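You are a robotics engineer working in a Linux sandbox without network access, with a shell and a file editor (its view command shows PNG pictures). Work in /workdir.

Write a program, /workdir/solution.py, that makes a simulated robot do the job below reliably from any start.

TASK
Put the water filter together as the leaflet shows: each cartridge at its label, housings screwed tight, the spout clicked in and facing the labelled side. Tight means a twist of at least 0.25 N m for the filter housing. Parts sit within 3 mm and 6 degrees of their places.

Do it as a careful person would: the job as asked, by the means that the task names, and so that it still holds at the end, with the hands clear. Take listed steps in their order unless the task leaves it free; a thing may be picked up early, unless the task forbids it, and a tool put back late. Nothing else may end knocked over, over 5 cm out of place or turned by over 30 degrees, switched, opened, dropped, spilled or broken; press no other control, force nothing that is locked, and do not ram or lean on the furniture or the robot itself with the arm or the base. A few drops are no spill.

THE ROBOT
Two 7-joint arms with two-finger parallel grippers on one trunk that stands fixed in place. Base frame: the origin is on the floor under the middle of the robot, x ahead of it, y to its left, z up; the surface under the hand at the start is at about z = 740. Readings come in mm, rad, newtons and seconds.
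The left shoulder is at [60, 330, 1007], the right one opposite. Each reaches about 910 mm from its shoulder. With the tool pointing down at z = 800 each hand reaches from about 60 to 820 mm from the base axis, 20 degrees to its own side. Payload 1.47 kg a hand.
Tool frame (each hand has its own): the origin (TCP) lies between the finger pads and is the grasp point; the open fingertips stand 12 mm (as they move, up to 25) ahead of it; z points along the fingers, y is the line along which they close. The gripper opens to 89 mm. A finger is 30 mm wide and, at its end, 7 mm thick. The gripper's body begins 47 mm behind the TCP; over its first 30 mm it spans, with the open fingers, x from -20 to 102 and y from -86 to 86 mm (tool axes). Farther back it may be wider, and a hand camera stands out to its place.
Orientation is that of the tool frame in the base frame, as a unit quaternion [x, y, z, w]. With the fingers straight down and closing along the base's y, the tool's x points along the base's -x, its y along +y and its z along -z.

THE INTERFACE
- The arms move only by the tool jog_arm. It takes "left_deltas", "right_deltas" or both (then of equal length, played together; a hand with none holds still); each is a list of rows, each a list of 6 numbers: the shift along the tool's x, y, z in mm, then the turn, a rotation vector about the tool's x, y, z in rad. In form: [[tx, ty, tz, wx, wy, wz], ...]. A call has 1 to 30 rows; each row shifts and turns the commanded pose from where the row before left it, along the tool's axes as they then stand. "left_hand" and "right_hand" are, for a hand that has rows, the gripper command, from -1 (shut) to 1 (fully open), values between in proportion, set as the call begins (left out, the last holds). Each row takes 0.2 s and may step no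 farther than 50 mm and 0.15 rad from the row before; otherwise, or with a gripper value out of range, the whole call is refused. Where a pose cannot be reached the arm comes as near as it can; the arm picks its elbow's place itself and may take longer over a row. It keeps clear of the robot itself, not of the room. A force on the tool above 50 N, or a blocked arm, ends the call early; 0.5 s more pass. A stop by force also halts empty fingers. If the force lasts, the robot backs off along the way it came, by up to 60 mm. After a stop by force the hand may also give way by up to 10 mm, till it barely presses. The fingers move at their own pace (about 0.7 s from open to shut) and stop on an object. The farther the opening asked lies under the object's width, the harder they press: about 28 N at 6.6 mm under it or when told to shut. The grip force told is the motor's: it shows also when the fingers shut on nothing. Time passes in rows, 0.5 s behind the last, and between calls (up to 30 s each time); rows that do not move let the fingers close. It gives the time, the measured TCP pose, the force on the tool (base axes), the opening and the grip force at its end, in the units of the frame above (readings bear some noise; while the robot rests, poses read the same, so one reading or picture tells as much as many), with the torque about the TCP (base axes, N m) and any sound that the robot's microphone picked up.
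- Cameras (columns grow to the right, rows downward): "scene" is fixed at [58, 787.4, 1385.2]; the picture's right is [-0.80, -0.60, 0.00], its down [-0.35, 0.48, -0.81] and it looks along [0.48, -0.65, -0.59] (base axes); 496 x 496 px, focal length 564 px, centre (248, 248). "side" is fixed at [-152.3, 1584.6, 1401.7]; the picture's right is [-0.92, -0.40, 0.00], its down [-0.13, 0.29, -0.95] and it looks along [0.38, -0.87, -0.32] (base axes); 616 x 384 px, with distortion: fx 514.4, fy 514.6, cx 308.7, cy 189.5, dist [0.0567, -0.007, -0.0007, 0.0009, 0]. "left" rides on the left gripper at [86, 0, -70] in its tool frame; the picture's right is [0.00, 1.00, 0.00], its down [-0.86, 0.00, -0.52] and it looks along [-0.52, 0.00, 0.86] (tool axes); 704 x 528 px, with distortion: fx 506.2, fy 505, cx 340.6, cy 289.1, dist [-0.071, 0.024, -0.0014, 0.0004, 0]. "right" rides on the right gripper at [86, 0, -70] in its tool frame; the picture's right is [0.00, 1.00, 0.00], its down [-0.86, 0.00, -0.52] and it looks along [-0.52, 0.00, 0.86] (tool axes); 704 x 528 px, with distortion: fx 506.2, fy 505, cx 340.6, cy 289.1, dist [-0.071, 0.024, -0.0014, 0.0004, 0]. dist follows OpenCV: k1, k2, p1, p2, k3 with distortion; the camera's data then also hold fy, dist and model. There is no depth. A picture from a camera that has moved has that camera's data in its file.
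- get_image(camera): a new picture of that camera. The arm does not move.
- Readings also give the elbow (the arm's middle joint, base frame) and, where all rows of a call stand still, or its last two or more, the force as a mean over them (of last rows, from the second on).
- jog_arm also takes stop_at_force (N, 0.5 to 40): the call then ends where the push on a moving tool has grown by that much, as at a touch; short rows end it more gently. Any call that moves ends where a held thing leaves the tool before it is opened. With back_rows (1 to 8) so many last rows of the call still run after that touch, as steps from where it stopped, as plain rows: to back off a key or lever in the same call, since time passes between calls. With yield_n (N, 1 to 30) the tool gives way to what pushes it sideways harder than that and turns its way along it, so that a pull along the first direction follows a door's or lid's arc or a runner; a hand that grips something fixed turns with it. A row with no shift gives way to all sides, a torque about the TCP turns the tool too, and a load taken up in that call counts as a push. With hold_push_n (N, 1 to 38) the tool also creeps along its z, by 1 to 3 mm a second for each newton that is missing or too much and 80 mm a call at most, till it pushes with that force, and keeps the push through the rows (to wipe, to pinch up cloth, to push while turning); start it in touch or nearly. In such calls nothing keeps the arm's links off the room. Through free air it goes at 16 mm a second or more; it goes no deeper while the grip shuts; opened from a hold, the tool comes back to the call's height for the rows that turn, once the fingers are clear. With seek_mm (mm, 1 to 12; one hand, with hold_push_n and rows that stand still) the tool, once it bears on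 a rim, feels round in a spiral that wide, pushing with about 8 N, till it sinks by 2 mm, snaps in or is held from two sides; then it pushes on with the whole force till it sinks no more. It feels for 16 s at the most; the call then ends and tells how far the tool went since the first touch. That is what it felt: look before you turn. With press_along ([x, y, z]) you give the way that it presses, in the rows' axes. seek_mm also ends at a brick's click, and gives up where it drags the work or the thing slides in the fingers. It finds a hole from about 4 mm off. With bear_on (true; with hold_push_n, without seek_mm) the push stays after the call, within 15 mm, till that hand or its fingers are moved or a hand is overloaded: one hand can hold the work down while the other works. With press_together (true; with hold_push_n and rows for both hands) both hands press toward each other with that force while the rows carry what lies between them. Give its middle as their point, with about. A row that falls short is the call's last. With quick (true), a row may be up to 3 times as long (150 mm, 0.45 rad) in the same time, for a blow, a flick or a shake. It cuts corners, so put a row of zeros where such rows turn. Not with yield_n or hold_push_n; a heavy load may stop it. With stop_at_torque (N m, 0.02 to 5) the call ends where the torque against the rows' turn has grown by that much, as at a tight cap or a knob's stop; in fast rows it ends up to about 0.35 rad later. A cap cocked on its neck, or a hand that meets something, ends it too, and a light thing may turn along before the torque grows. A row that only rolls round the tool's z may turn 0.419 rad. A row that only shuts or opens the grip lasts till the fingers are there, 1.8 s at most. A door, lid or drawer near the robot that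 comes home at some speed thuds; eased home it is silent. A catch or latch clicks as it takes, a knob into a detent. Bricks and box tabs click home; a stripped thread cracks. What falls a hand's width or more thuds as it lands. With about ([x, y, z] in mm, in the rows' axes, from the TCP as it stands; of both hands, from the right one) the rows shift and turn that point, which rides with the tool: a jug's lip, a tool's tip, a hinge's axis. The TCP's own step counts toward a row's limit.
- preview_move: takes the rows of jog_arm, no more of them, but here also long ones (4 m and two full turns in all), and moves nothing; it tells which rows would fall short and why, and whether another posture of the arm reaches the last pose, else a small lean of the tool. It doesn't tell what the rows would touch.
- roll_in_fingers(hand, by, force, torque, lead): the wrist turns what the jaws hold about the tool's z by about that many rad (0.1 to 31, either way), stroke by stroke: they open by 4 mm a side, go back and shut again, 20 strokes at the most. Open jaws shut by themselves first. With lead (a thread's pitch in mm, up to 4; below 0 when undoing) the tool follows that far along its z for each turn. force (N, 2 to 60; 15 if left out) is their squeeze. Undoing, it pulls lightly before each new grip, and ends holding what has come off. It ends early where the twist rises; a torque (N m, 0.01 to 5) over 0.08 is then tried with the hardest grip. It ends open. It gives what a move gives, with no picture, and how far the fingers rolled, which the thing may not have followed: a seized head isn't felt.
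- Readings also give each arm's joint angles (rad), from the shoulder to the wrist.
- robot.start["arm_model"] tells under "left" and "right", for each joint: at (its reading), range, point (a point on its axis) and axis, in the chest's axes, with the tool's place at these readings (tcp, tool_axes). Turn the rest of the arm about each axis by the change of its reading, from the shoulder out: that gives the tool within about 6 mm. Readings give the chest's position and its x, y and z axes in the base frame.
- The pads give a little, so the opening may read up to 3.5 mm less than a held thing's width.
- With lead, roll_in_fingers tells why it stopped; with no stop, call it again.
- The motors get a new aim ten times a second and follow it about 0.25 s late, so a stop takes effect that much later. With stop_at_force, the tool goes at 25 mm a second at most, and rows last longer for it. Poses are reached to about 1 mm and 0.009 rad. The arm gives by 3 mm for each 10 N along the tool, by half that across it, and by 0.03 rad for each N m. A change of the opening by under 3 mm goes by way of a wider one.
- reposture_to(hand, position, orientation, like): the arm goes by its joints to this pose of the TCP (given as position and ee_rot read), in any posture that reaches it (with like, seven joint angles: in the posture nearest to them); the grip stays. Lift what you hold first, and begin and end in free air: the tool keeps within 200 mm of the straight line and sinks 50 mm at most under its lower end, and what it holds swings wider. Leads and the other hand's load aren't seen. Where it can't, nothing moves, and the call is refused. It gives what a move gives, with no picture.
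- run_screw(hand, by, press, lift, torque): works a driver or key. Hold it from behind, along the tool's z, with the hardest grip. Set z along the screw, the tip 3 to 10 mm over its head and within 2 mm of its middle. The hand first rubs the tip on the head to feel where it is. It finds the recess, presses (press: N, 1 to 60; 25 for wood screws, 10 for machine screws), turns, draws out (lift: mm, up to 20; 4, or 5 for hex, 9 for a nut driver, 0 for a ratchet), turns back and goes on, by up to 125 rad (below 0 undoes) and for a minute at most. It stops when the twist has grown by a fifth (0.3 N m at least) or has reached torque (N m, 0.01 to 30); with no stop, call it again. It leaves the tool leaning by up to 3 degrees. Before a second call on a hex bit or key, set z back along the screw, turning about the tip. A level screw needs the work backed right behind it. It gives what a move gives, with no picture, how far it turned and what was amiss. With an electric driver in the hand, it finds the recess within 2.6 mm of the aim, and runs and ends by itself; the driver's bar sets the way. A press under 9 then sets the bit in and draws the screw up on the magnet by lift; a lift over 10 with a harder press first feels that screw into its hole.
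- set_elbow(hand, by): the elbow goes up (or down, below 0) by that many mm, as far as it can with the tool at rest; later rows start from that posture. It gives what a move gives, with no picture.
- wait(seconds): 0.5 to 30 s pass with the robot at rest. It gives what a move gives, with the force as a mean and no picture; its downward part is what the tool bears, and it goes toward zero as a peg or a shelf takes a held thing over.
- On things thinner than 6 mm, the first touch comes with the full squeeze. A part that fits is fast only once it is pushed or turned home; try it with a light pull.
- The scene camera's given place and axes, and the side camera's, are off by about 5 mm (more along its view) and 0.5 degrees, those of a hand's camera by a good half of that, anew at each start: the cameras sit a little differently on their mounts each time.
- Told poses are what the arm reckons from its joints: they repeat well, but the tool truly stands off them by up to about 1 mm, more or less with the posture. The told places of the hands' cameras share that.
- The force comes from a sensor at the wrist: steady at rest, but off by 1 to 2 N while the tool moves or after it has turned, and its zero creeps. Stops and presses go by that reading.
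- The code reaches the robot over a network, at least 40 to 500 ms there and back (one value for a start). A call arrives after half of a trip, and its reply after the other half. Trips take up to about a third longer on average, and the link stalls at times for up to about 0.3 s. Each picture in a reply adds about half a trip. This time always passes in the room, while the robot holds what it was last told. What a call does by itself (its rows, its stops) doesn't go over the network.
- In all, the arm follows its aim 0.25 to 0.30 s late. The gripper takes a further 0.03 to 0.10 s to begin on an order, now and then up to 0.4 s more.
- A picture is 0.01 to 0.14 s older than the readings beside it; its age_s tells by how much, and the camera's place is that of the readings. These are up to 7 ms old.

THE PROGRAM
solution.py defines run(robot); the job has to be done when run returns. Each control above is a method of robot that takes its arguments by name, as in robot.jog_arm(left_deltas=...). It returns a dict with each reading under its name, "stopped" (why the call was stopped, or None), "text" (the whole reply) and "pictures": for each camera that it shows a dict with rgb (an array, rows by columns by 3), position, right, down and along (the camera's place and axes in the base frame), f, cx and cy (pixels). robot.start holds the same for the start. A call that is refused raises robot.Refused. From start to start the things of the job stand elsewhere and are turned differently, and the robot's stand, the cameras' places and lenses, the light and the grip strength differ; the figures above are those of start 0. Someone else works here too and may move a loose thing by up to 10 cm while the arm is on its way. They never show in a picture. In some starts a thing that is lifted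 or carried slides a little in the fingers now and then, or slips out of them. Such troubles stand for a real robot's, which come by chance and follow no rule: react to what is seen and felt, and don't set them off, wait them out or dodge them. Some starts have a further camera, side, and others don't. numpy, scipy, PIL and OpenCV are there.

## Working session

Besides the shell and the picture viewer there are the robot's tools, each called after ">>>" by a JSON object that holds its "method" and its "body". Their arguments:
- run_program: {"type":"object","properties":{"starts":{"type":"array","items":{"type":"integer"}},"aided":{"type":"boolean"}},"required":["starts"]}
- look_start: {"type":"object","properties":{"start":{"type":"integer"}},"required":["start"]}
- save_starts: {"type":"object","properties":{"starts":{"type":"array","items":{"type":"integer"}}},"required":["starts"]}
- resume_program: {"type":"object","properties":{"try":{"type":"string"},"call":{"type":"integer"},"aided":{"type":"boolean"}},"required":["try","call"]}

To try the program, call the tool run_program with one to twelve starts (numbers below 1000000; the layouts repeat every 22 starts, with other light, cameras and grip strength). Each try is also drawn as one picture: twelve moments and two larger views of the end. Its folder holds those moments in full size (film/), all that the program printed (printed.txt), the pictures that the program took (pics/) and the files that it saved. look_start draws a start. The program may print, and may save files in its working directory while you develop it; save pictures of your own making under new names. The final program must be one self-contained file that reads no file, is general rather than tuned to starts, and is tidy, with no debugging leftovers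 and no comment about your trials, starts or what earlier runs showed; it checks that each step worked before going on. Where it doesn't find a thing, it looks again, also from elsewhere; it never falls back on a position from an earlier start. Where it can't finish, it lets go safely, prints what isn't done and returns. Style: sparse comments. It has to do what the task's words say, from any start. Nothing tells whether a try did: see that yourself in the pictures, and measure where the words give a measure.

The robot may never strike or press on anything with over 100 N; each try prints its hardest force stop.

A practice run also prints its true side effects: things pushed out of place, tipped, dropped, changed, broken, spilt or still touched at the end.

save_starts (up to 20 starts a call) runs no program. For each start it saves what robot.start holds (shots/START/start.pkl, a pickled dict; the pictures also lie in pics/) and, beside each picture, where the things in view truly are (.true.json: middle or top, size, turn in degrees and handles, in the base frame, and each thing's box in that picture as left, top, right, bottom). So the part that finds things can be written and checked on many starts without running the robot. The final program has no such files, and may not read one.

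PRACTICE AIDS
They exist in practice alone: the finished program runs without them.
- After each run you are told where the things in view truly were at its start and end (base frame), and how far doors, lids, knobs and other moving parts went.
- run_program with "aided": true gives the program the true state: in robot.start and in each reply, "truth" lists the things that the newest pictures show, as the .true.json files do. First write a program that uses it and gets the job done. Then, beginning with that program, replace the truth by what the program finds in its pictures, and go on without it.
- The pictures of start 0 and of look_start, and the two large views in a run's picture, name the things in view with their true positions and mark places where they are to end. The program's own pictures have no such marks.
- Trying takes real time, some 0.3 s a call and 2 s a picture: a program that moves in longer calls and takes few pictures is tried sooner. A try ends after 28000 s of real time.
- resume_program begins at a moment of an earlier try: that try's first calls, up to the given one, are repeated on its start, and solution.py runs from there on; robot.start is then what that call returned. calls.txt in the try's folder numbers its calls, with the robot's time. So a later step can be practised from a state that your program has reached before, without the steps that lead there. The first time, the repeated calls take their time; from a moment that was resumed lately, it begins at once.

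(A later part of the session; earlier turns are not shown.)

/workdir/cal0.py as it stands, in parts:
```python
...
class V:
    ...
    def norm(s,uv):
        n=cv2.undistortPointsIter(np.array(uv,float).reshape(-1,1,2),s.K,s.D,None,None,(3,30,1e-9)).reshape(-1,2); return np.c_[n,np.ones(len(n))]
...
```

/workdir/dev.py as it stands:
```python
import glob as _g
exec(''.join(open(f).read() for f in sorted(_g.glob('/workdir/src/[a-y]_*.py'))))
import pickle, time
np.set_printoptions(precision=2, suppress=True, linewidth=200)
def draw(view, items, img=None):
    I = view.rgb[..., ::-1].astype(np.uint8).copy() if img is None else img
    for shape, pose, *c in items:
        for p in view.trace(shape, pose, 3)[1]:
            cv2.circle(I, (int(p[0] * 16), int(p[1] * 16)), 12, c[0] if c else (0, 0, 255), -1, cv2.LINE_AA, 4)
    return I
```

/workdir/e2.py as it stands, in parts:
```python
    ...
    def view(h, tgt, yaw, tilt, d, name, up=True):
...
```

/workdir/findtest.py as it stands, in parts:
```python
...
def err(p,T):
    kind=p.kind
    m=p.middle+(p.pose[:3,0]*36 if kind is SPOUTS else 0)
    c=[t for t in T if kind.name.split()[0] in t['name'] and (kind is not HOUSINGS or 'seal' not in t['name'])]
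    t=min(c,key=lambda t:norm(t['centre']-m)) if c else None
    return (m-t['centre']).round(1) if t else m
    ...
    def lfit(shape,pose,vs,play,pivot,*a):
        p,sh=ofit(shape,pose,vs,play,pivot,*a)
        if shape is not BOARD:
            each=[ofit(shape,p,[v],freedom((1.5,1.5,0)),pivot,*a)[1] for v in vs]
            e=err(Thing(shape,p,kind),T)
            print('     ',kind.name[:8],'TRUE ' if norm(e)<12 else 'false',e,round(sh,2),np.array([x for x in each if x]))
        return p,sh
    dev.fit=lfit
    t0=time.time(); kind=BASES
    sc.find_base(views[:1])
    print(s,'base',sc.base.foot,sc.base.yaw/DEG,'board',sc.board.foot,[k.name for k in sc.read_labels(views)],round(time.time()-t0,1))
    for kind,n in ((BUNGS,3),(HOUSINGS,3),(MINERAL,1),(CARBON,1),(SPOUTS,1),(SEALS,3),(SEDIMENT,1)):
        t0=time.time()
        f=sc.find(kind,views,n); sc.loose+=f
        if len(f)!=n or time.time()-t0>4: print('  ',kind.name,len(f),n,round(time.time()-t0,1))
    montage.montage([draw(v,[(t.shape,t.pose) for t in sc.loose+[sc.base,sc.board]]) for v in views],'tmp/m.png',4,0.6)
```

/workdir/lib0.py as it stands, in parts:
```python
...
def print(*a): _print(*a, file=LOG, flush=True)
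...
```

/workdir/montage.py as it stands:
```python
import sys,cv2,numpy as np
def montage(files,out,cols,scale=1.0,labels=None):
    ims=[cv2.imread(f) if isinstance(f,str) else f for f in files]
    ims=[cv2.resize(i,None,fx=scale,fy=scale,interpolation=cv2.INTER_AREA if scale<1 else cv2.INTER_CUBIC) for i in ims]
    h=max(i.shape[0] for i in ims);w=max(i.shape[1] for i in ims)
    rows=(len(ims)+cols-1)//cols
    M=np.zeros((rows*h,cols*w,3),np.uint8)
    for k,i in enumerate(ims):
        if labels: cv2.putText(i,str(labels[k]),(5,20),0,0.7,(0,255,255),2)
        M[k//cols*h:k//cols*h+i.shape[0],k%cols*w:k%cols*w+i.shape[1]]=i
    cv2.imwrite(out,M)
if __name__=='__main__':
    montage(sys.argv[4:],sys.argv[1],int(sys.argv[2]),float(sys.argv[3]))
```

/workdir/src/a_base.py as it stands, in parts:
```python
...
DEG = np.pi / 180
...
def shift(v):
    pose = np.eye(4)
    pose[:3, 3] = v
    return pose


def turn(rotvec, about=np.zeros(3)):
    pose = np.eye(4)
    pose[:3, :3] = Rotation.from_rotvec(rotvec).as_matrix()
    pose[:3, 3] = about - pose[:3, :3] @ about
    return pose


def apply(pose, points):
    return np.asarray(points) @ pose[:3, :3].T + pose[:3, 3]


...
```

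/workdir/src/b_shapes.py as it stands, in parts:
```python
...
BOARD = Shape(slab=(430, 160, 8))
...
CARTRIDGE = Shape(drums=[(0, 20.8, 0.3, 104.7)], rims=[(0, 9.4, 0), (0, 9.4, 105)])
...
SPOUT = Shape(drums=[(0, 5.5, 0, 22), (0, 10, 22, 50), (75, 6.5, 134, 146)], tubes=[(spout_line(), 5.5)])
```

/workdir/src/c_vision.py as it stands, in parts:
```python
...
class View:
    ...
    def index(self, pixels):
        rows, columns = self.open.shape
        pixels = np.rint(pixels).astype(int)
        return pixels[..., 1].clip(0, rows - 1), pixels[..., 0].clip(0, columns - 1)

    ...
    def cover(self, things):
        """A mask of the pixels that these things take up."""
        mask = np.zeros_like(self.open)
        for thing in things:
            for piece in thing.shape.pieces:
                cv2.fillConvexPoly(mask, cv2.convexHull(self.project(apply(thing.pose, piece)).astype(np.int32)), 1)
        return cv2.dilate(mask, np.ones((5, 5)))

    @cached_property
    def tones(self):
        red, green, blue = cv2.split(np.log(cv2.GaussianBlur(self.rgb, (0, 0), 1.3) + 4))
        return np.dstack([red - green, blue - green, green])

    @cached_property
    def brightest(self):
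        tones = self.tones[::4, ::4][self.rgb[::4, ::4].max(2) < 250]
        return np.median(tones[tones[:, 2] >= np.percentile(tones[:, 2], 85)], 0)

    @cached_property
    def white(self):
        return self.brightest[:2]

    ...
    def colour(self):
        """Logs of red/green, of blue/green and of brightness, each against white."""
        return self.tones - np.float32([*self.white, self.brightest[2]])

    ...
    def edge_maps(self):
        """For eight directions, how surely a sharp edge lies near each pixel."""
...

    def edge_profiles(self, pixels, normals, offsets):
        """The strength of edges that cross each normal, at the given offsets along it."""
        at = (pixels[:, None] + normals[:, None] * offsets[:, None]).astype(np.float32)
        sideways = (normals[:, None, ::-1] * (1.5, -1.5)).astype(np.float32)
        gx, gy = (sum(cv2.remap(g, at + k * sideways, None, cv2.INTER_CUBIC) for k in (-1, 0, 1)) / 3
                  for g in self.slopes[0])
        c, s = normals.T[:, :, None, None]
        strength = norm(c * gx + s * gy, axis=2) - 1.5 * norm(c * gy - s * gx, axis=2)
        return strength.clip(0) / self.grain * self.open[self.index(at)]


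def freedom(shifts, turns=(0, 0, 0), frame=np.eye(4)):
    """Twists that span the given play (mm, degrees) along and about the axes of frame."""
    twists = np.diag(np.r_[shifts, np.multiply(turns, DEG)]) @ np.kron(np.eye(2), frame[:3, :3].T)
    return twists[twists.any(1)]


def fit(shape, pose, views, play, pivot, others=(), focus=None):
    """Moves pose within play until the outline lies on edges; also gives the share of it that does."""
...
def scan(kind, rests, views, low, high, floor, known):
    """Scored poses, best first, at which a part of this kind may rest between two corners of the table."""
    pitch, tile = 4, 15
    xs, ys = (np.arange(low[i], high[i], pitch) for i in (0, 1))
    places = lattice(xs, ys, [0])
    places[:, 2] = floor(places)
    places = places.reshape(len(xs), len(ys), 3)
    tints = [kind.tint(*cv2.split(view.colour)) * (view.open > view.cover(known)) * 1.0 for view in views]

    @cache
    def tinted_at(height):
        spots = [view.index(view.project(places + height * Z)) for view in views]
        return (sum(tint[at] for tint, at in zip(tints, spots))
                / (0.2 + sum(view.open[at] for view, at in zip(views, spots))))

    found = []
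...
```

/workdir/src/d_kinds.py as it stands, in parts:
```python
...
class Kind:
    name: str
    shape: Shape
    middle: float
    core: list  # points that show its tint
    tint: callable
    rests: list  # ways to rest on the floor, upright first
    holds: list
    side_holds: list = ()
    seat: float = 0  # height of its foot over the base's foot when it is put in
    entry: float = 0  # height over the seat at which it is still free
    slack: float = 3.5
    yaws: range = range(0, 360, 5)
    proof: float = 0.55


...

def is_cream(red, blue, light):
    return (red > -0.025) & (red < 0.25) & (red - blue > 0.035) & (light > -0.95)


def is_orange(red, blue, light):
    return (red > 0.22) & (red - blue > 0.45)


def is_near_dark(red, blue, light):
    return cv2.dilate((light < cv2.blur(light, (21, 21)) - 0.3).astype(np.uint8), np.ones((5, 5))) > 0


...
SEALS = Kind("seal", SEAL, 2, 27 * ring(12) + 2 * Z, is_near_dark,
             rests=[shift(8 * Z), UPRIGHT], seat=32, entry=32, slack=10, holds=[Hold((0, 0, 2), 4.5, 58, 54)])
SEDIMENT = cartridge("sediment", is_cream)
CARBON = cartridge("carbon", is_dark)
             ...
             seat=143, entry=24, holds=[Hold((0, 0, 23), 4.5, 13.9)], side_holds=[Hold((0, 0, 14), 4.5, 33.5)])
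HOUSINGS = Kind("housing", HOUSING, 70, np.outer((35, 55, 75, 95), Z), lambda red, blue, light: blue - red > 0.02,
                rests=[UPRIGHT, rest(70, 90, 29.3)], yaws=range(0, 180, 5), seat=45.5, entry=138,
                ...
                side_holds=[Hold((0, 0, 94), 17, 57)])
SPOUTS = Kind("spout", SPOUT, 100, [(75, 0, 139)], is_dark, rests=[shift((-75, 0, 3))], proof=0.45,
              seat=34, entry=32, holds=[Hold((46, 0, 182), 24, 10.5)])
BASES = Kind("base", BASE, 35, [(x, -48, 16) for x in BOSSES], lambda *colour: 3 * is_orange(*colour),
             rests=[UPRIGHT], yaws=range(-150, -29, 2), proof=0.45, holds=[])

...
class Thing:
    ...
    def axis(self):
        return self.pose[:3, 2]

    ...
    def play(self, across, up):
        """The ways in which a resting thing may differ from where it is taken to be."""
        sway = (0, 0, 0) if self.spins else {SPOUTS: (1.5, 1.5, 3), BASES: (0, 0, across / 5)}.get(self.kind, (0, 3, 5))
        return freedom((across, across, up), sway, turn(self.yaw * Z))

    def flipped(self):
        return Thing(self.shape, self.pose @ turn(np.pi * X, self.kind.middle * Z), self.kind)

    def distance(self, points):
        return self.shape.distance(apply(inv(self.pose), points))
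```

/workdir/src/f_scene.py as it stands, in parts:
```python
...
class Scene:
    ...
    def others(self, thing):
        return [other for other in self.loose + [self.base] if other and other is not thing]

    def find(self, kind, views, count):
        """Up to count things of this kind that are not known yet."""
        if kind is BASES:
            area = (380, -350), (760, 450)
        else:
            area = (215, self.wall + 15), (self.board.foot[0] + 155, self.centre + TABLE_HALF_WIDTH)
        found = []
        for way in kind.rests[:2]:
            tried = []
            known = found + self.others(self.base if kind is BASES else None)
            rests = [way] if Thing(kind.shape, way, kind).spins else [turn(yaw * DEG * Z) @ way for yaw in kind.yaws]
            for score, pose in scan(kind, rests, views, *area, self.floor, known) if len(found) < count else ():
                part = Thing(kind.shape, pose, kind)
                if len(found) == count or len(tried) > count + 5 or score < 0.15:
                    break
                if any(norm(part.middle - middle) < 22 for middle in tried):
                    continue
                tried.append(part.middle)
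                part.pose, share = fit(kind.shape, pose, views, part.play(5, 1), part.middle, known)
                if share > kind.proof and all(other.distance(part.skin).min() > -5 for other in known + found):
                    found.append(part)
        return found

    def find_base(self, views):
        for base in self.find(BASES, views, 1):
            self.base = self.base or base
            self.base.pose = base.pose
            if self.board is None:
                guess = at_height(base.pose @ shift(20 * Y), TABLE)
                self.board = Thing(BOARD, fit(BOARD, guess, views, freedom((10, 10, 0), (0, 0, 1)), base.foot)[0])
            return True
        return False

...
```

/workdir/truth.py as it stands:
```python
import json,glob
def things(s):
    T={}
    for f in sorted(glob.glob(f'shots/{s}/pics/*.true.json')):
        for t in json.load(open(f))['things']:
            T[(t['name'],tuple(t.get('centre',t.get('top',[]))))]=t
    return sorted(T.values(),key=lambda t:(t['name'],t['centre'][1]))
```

View /workdir/tmp/m.png

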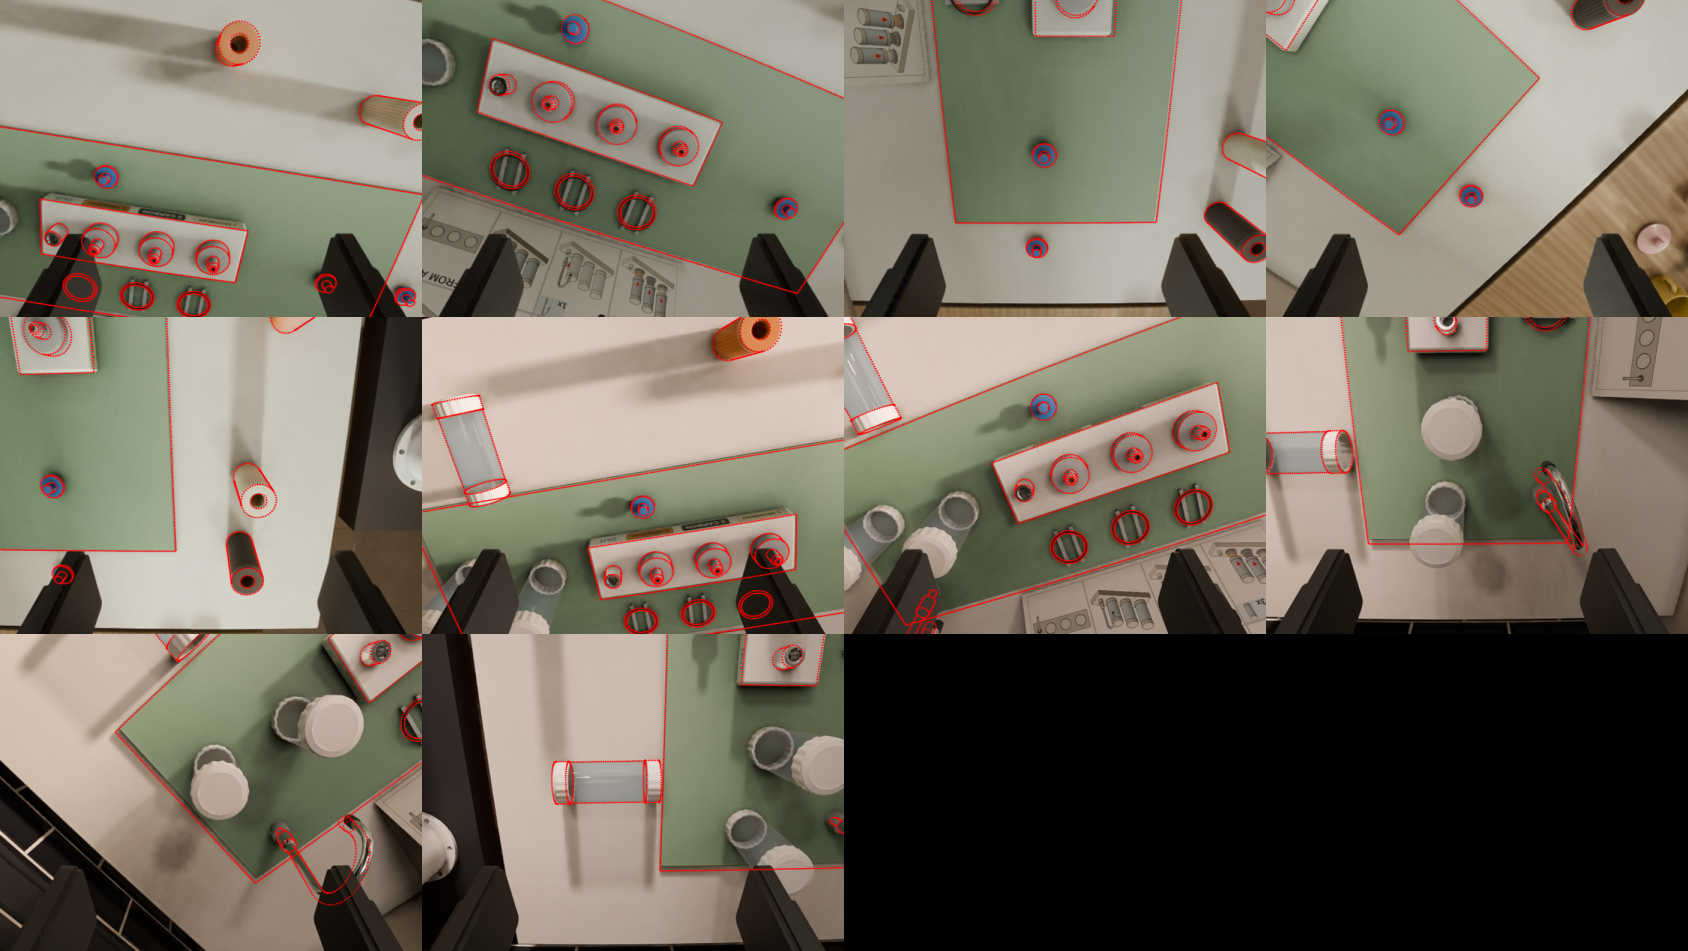

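```bash
cd /workdir && cat > ed.py <<'E'
def sub(f,a,b):
    f='/workdir/src/'+f if '/' not in f else f
    s=open(f).read(); assert s.count(a)==1,(f,a,s.count(a)); open(f,'w').write(s.replace(a,b))
def cut(f,start,end,new):
    f='/workdir/src/'+f if '/' not in f else f
    s=open(f).read(); assert s.count(start)==1,(f,start,s.count(start)); i=s.index(start); j=s.index(end,i+1) if end else len(s); open(f,'w').write(s[:i]+new+s[j:])
E
python3 - <<'E'
from ed import *
cut('d_kinds.py','def is_cream','def is_orange','''def is_pale(red, blue, light):
    return (red > -0.08) & (red < 0.25) & (red - blue > -0.04) & (light > -1)


def is_glassy(red, blue, light):
    return (blue - red > 0) | (red < -0.08)


''')
sub('d_kinds.py','"sediment", is_cream','"sediment", is_pale')
sub('d_kinds.py','lambda red, blue, light: blue - red > 0.02','is_glassy')
sub('d_kinds.py','''def is_near_dark''','''def is_dark_spot(red, blue, light):
    return (light < -0.85) & (light < cv2.morphologyEx(light, cv2.MORPH_CLOSE, np.ones((51, 51))) - 0.4)


def is_near_dark''')
sub('d_kinds.py','is_dark, rests=[shift((-75, 0, 3))], proof=0.45','is_dark_spot, rests=[shift((-75, 0, 3))], proof=0.33')
sub('d_kinds.py','proof: float = 0.55','proof: float = 0.42  # share of its outline that must be seen')
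sub('d_kinds.py',', proof=0.45, holds=[]',', holds=[]')
sub('d_kinds.py','SPOUTS: (1.5, 1.5, 3)','SPOUTS: (1.5, 1.5, 5)')
sub('d_kinds.py','seat=32, entry=32, slack=10, holds','seat=32, entry=32, slack=10, proof=0.55,\n             holds')
sub('c_vision.py','''    tints = [kind.tint(*cv2.split(view.colour)) * (view.open > view.cover(known)) * 1.0 for view in views]''',
'''    tints = [kind.tint(*cv2.split(view.colour)) * (view.busy > view.cover(known)) * 1.0 for view in views]''')
sub('c_vision.py','''    def edge_profiles''','''    @cached_property
    def busy(self):
        """A mask of the pixels that have an edge nearby."""
        return self.open * cv2.dilate(self.open * (self.edge_maps.max(0) > 0.4), np.ones((81, 81)))

    def edge_profiles''')
cut('f_scene.py','''        found = []
        for way in kind.rests''','    def find_base','''        known = self.others(self.base if kind is BASES else None)
        rated, found = [], []
        for way in kind.rests[:2]:
            tried = []
            rests = [way] if Thing(kind.shape, way, kind).spins else [turn(yaw * DEG * Z) @ way for yaw in kind.yaws]
            sure = [part for share, part in rated if share > 0.62 and part in found]
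            if len(sure) == count:
                break
            for score, pose in scan(kind, rests, views, *area, self.floor, known + sure):
                part = Thing(kind.shape, pose, kind)
                if len(tried) > count + 5 or score < 0.12:
                    break
                if all(norm(part.middle - middle) > 22 for middle in tried):
                    tried.append(part.middle)
                    part.pose, share = fit(kind.shape, pose, views, part.play(5, 1), part.middle, known)
                    rated.append((share, part))
            found = []
            for share, part in sorted(rated, key=lambda entry: -entry[0]):
                if share > kind.proof and len(found) < count and not any(map(part.overlaps, known + found)):
                    found.append(part)
        return found

''')
sub('d_kinds.py','''        return self.shape.distance(apply(inv(self.pose), points))
''','''        return self.shape.distance(apply(inv(self.pose), points))

    def overlaps(self, other):
        return norm(self.middle - other.middle) < 25 or min(self.distance(other.skin).min(),
                                                            other.distance(self.skin).min()) < -6
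''')
s=open('findtest.py').read()
s=s.replace("if shape is not BOARD:","if shape is not BOARD and isinstance(shape,Shape):")
s=s.replace("            each=[ofit(shape,p,[v],freedom((1.5,1.5,0)),pivot,*a)[1] for v in vs]\n","")
s=s.replace("print('     ',kind.name[:8],'TRUE ' if norm(e)<12 else 'false',e,round(sh,2),np.array([x for x in each if x]))","L.append(('T' if norm(e)<12 else 'f')+str(int(sh*100)))")
s=s.replace("t0=time.time(); kind=BASES","t0=time.time(); kind=BASES; L=[]")
s=s.replace("        if len(f)!=n or time.time()-t0>4: print('  ',kind.name,len(f),n,round(time.time()-t0,1))","        print('  ',kind.name[:8],'ok ' if len(f)==n and all(norm(err(p,T))<12 for p in f) else 'BAD',round(time.time()-t0),'s',*L,[round(np.degrees(np.arccos(p.axis[2]))) for p in f if not p.upright] or '',round(f[0].yaw/DEG) if kind is SPOUTS and f else ''); L=[]")
s=s.replace("round(time.time()-t0,1))\n    for kind","round(time.time()-t0,1),*L); L=[]\n    for kind").replace("[k.name for k in","[k.name[:3] for k in")
open('findtest.py','w').write(s)
E
(./py findtest.py runs/010_start19 runs/010_start21 runs/007_start6 > tmp/o1.txt &  ./py findtest.py runs/009_start20 runs/009_start1 runs/007_start13 > tmp/o2.txt; wait); cat tmp/o1.txt tmp/o2.txt
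```

```text
19 base [593.34  63.01 747.56] -90.15974041766304 board [611.73  60.61 740.  ] ['sed', 'car', 'min'] 4.8 T75 f52 f46 f28 f22 f33 f28
   bung ok  3 s T81 T74 T80  
   housing ok  4 s T66 T68 T66 f43 f40 f38 f19 f22 f19  
   mineral  BAD 1 s T83 f88  
   carbon c BAD 5 s f28 f22 f26 f19 f30 f19 f23 f40 f32 f43 f27 f31 f25 f26 [86] 
   spout ok  21 s T51 f45 f47 f44 f47 f39 f33  -253
   seal BAD 1 s T89 T83 T95 T74  
   sediment ok  27 s f22 f25 f20 f22 f26 f19 f23 T58 f30 f38 f41 f44 f28 f19 [88] 
21 base [589.28 167.41 746.64] -89.83931899082368 board [608.6  165.02 740.  ] ['sed', 'car', 'min'] 3.6 T75 f58 f31 f46 f39 f32 f30
   bung ok  3 s T66 T72 T53 T40  
   housing ok  3 s T72 T79 T72 f44 f35 f37 f27 f25 f23  
   mineral  ok  3 s f26 f21 T60 f37 f25 f29 f29 f36 f33 [93] 
   carbon c ok  1 s T89 f40 f25 f32 f26 f34 f27  
   spout BAD 22 s T44 f51 f31 f47 f33 f26 f37  -148
   seal ok  1 s T71 T78 T67 f24  
   sediment ok  2 s T70 f14 f11 f30 f28 f27 f41  
6 base [592.67  62.94 747.31] -89.99275018043622 board [611.54  62.92 740.  ] ['sed', 'car', 'min'] 4.8 T81 f60 f51 f51 f35 f34 f33
   bung ok  1 s T96 T78 T80  
   housing ok  2 s T80 T79 T81 f58 f32 f29 f15 f26 f21  
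   mineral  ok  2 s T56 f29 f21 f34 f30 f27 f23 f34 f21 f31  
   carbon c ok  1 s T90 f45 f31 f26 f22 f31 f26  
   spout BAD 13 s T46 f49 f35 f27 f42 f47 f22  -160
   seal ok  0 s T95 T97 T76  
   sediment BAD 18 s f43 f55 f24 f28 f29 f23 f23 T52 f46 f38 f43 f41 f39 f31  
20 base [592.9 116.6 747.2] -90.13364223211454 board [611.6  115.87 740.  ] ['sed', 'car', 'min'] 4.7 T83 f63 f33 f52 f47 f36 f30
   bung ok  3 s T83 T86 T78  
   housing ok  4 s T64 T73 T73 f37 f33 f25 f39 f23 f22  
   mineral  BAD 1 s T87 f94  
   carbon c BAD 5 s f28 f39 f20 f26 f36 f25 f28 f43 f39 f38 f37 f33 f26 f25 [91] 
   spout ok  18 s T57 f51 f35 f53 f30 f42 f52  -249
   seal ok  1 s T80 T72 T74 f24 T88 T89  
   sediment ok  3 s T78 f21 f27 f20 f23 f23 f22  
1 base [589.96  65.32 746.41] -89.80398391425351 board [611.82  60.25 740.  ] ['sed', 'car', 'min'] 2.6 T76 f54 f28 f30 f32 f29 f22
   bung ok  2 s T73 T74 T68  
   housing ok  50 s T61 f35 T65 f34 f24 f36 f26 f23 f20 T66 f31 f32 f29 f29 f27 f28 f28 f34 [91] 
   mineral  ok  1 s T66 f53 f13  
   carbon c ok  1 s T86 f28 f35 f22 f23 f25 f33  
   spout BAD 25 s T47 f43 f43 f58 f35 f32 f39  -173
   seal ok  1 s T78 T74 T72 f26  
   sediment ok  2 s T71 f25 f33 f31 f27 f25 f25  
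13 base [589.69  15.48 746.68] -90.03394093889332 board [609.02  15.49 740.  ] ['sed', 'car', 'min'] 4.4 T77 f61 f50 f41 f36 f48 f30
   bung ok  2 s T72 T79 T51 T62 [60] 
   housing ok  3 s T65 T71 T64 f55 f15 f18 f51 f23 f21  
   mineral  ok  2 s T60 f26 f28 f24 f31 f25 f23 f36  
   carbon c ok  1 s T83 f71 f29 f41 f29 f19 f37  
   spout BAD 12 s T46 f47 f34 f44 f19 f33 f30  -199
   seal ok  0 s T76 T73 T73  
   sediment ok  1 s T71 f4 f31 f26 f10 f28 f29  
```

```bash
cd /workdir && python3 - <<'E'
from ed import *
cut('f_scene.py','''        known = self.others(self.base if''','    def find_base','''        known = self.others(self.base if kind is BASES else None)
        rated, found, sure = [], [], []
        for way in kind.rests[:2]:
            tried = []
            rests = [way] if Thing(kind.shape, way, kind).spins else [turn(yaw * DEG * Z) @ way for yaw in kind.yaws]
            for score, pose in scan(kind, rests, views, *area, self.floor, known + sure) if len(sure) < count else ():
                part = Thing(kind.shape, pose, kind)
                if len(tried) > count + 5 or score < 0.12:
                    break
                if all(norm(part.middle - middle) > 22 for middle in tried):
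                    tried.append(part.middle)
                    part.pose, share = fit(kind.shape, pose, views, part.play(5, 1), part.middle, known)
                    if share > kind.proof and part.tinted(views):
                        rated.append((score * share, share, part))
            found, sure = [], []
            for _, share, part in sorted(rated, key=lambda entry: -entry[0]):
                if len(found) < count and not any(map(part.overlaps, known + found)):
                    found.append(part)
                    sure += [part] * bool(share > 0.6)
        return found

''')
sub('d_kinds.py','''    def flipped''','''    def tinted(self, views):
        """Whether it shows the colour that tells it from other things of its shape."""
        if self.shape is not CARTRIDGE:
            return True
        seen = np.vstack([view.colour[view.open * view.cover([self]) > 0] for view in views])
        return len(seen) > 0 and self.kind.tint(*seen.T).mean() > 0.4

    def flipped''')
s=open('findtest.py').read()
s=s.replace("str(int(sh*100)))","str(int(sh*100))+'/'+str(int(100*sys._getframe(1).f_locals['score']))+(':%d'%(100*kind.tint(*np.vstack([v.colour[v.open*v.cover([Thing(shape,p,kind)])>0] for v in vs]).T).mean()) if shape is CARTRIDGE else '')) if sh>0.36 or norm(e)<12 else 0")
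open('findtest.py','w').write(s)
E
(./py findtest.py runs/010_start19 runs/010_start21 runs/007_start6 > tmp/o1.txt &  ./py findtest.py runs/009_start20 runs/009_start1 runs/007_start13 > tmp/o2.txt; wait); cat tmp/o1.txt tmp/o2.txt
```

```text
19 base [593.34  63.01 747.56] -90.15974041766304 board [611.73  60.61 740.  ] ['sed', 'car', 'min'] 5.4 T75/74 f52/36 f46/33
   bung ok  3 s T81/68 T74/63 T80/62  
   housing ok  5 s T66/71 T68/62 T66/62 f43/43 f40/36 f38/32  
   mineral  ok  1 s T83/79:84 f88/15:2  
   carbon c ok  2 s T88/74:60  
   spout ok  22 s T51/46 f45/38 f47/37 f44/33 f47/32 f39/31  -253
   seal ok  1 s T96/85 T89/82 T86/80  
   sediment ok  29 s T58/52:97 f38/37:75 f42/35:15 f48/33:83 f41/33:19 f44/33:91 [88] 
21 base [589.28 167.41 746.64] -89.83931899082368 board [608.6  165.02 740.  ] ['sed', 'car', 'min'] 3.9 T75/57 f58/41 f46/30 f39/27
   bung ok  3 s T66/73 T72/71 T53/70 T40/48  
   housing ok  4 s T72/75 T79/69 T72/66 f44/45 f37/36  
   mineral  ok  3 s T60/78:85 f37/37:67 f36/15:15 [93] 
   carbon c ok  2 s T89/79:76 f40/28:14  
   spout ok  24 s T44/50 f51/41 f47/35 f37/34  -244
   seal ok  1 s T71/81 T78/80 T67/79  
   sediment ok  2 s T70/65:83 f41/25:29  
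6 base [592.67  62.94 747.31] -89.99275018043622 board [611.54  62.92 740.  ] ['sed', 'car', 'min'] 4.8 T81/58 f60/46 f51/34 f51/31
   bung ok  1 s T96/68 T78/67 T80/64  
   housing ok  2 s T80/63 T79/59 T81/57 f58/32  
   mineral  ok  2 s T56/73:82  
   carbon c ok  1 s T90/70:55 f45/23:12  
   spout BAD 13 s T46/41 f49/39 f42/35 f47/34  -160
   seal ok  0 s T95/80 T97/66 T76/60  
   sediment ok  18 s f43/32:54 f55/26:21 T52/49:98 f46/40:83 f38/39:91 f43/39:81 f41/39:72 f39/36:71 [89] 
20 base [592.9 116.6 747.2] -90.13364223211454 board [611.6  115.87 740.  ] ['sed', 'car', 'min'] 5.4 T83/57 f63/42 f52/29 f47/26 f36/25
   bung ok  3 s T83/77 T86/69 T78/66  
   housing ok  4 s T64/50 T73/50 T73/50 f37/37 f39/28  
   mineral  ok  1 s T87/66:85 f94/18:4  
   carbon c ok  2 s T94/64:48 f39/23:20 f36/17:21  
   spout ok  21 s T57/48 f51/41 f53/36 f42/34 f52/34  -249
   seal ok  1 s T71/87 T76/85 T80/83  
   sediment ok  3 s T78/63:95 f39/30:46  
1 base [589.96  65.32 746.41] -89.80398391425351 board [611.82  60.25 740.  ] ['sed', 'car', 'min'] 2.3 T76/55 f54/37
   bung ok  3 s T73/78 T74/75 T68/65  
   housing ok  52 s T61/46 T65/37 f36/29 T66/69 [91] 
   mineral  ok  1 s T66/69:78 f53/17:2  
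   carbon c ok  1 s T86/79:63  
   spout ok  25 s T47/54 f43/43 f43/40 f58/38 f39/36  -243
   seal ok  1 s T78/84 T74/82 T72/81  
   sediment ok  2 s T71/60:97  
13 base [589.69  15.48 746.68] -90.03394093889332 board [609.02  15.49 740.  ] ['sed', 'car', 'min'] 4.4 T77/55 f61/44 f50/33 f41/31 f36/27 f48/26
   bung ok  2 s T72/69 T79/64 T51/50 T62/57 [60] 
   housing ok  3 s T65/69 T71/65 T64/60 f55/30 f51/24  
   mineral  ok  0 s T60/70:82  
   carbon c ok  1 s T83/73:75 f71/39:6 f41/21:17 f37/14:55  
   spout ok  11 s T46/43 f47/35 f44/34  -253
   seal ok  0 s T76/77 T76/74 T73/58 f37/16  
   sediment ok  1 s T71/53:86 f42/23:23  
```

```bash
cd /workdir && python3 - <<'E'
s=open('findtest.py').read()
s=s.replace("(SPOUTS,1),(SEALS,3),(SEDIMENT,1)","(SEALS,3),(SEDIMENT,1),(SPOUTS,1)")
s=s.replace("if shape is CARTRIDGE else ''))","if shape is CARTRIDGE else str(p[:2,3].round())+str(round(Thing(shape,p).yaw/DEG)) if shape is SPOUT else ''))")
open('findtest.py','w').write(s)
E
(./py findtest.py runs/010_start19 runs/010_start21 runs/007_start6 > tmp/o1.txt &  ./py findtest.py runs/009_start20 runs/009_start1 runs/007_start13 > tmp/o2.txt; wait); cat tmp/o1.txt tmp/o2.txt | grep "spout\|BAD"
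```

```text
   spout ok  20 s T51/46[ 718. -286.]-253 f45/38[830. 218.]-169 f47/37[822. 241.]-150 f44/33[821.  69.]-173 f47/32[ 832. -143.]-177 f39/31[816.  98.]-150  -253
   spout ok  27 s T44/50[ 724. -184.]-244 f51/41[813. 325.]-148 f47/35[819. 257.]-205 f37/34[585. 761.]-97  -244
   spout ok  12 s T46/41[ 713. -281.]-254 f40/33[478. 658.]-80 f52/31[690. -27.]-160 f48/31[689. 154.]-166 f44/30[535. 656.]-93 f49/29[ 786. -144.]-187  -254
   spout ok  18 s T57/48[ 722. -235.]-249 f51/41[821. 274.]-165 f53/36[820. 123.]-173 f42/34[811. 151.]-153 f52/34[823. 206.]-206  -249
   spout ok  26 s T47/54[ 722. -283.]-243 f43/43[834. 240.]-185 f43/40[825. 219.]-203 f58/38[815.  74.]-173 f39/36[ 785. -138.]-245 f49/35[792.  72.]-134  -243
   spout ok  14 s T46/43[ 715. -334.]-253 f40/34[690. -80.]-196 f44/34[477. 606.]-79 f48/31[533. 607.]-97 f39/31[682. -98.]-175  -253
```

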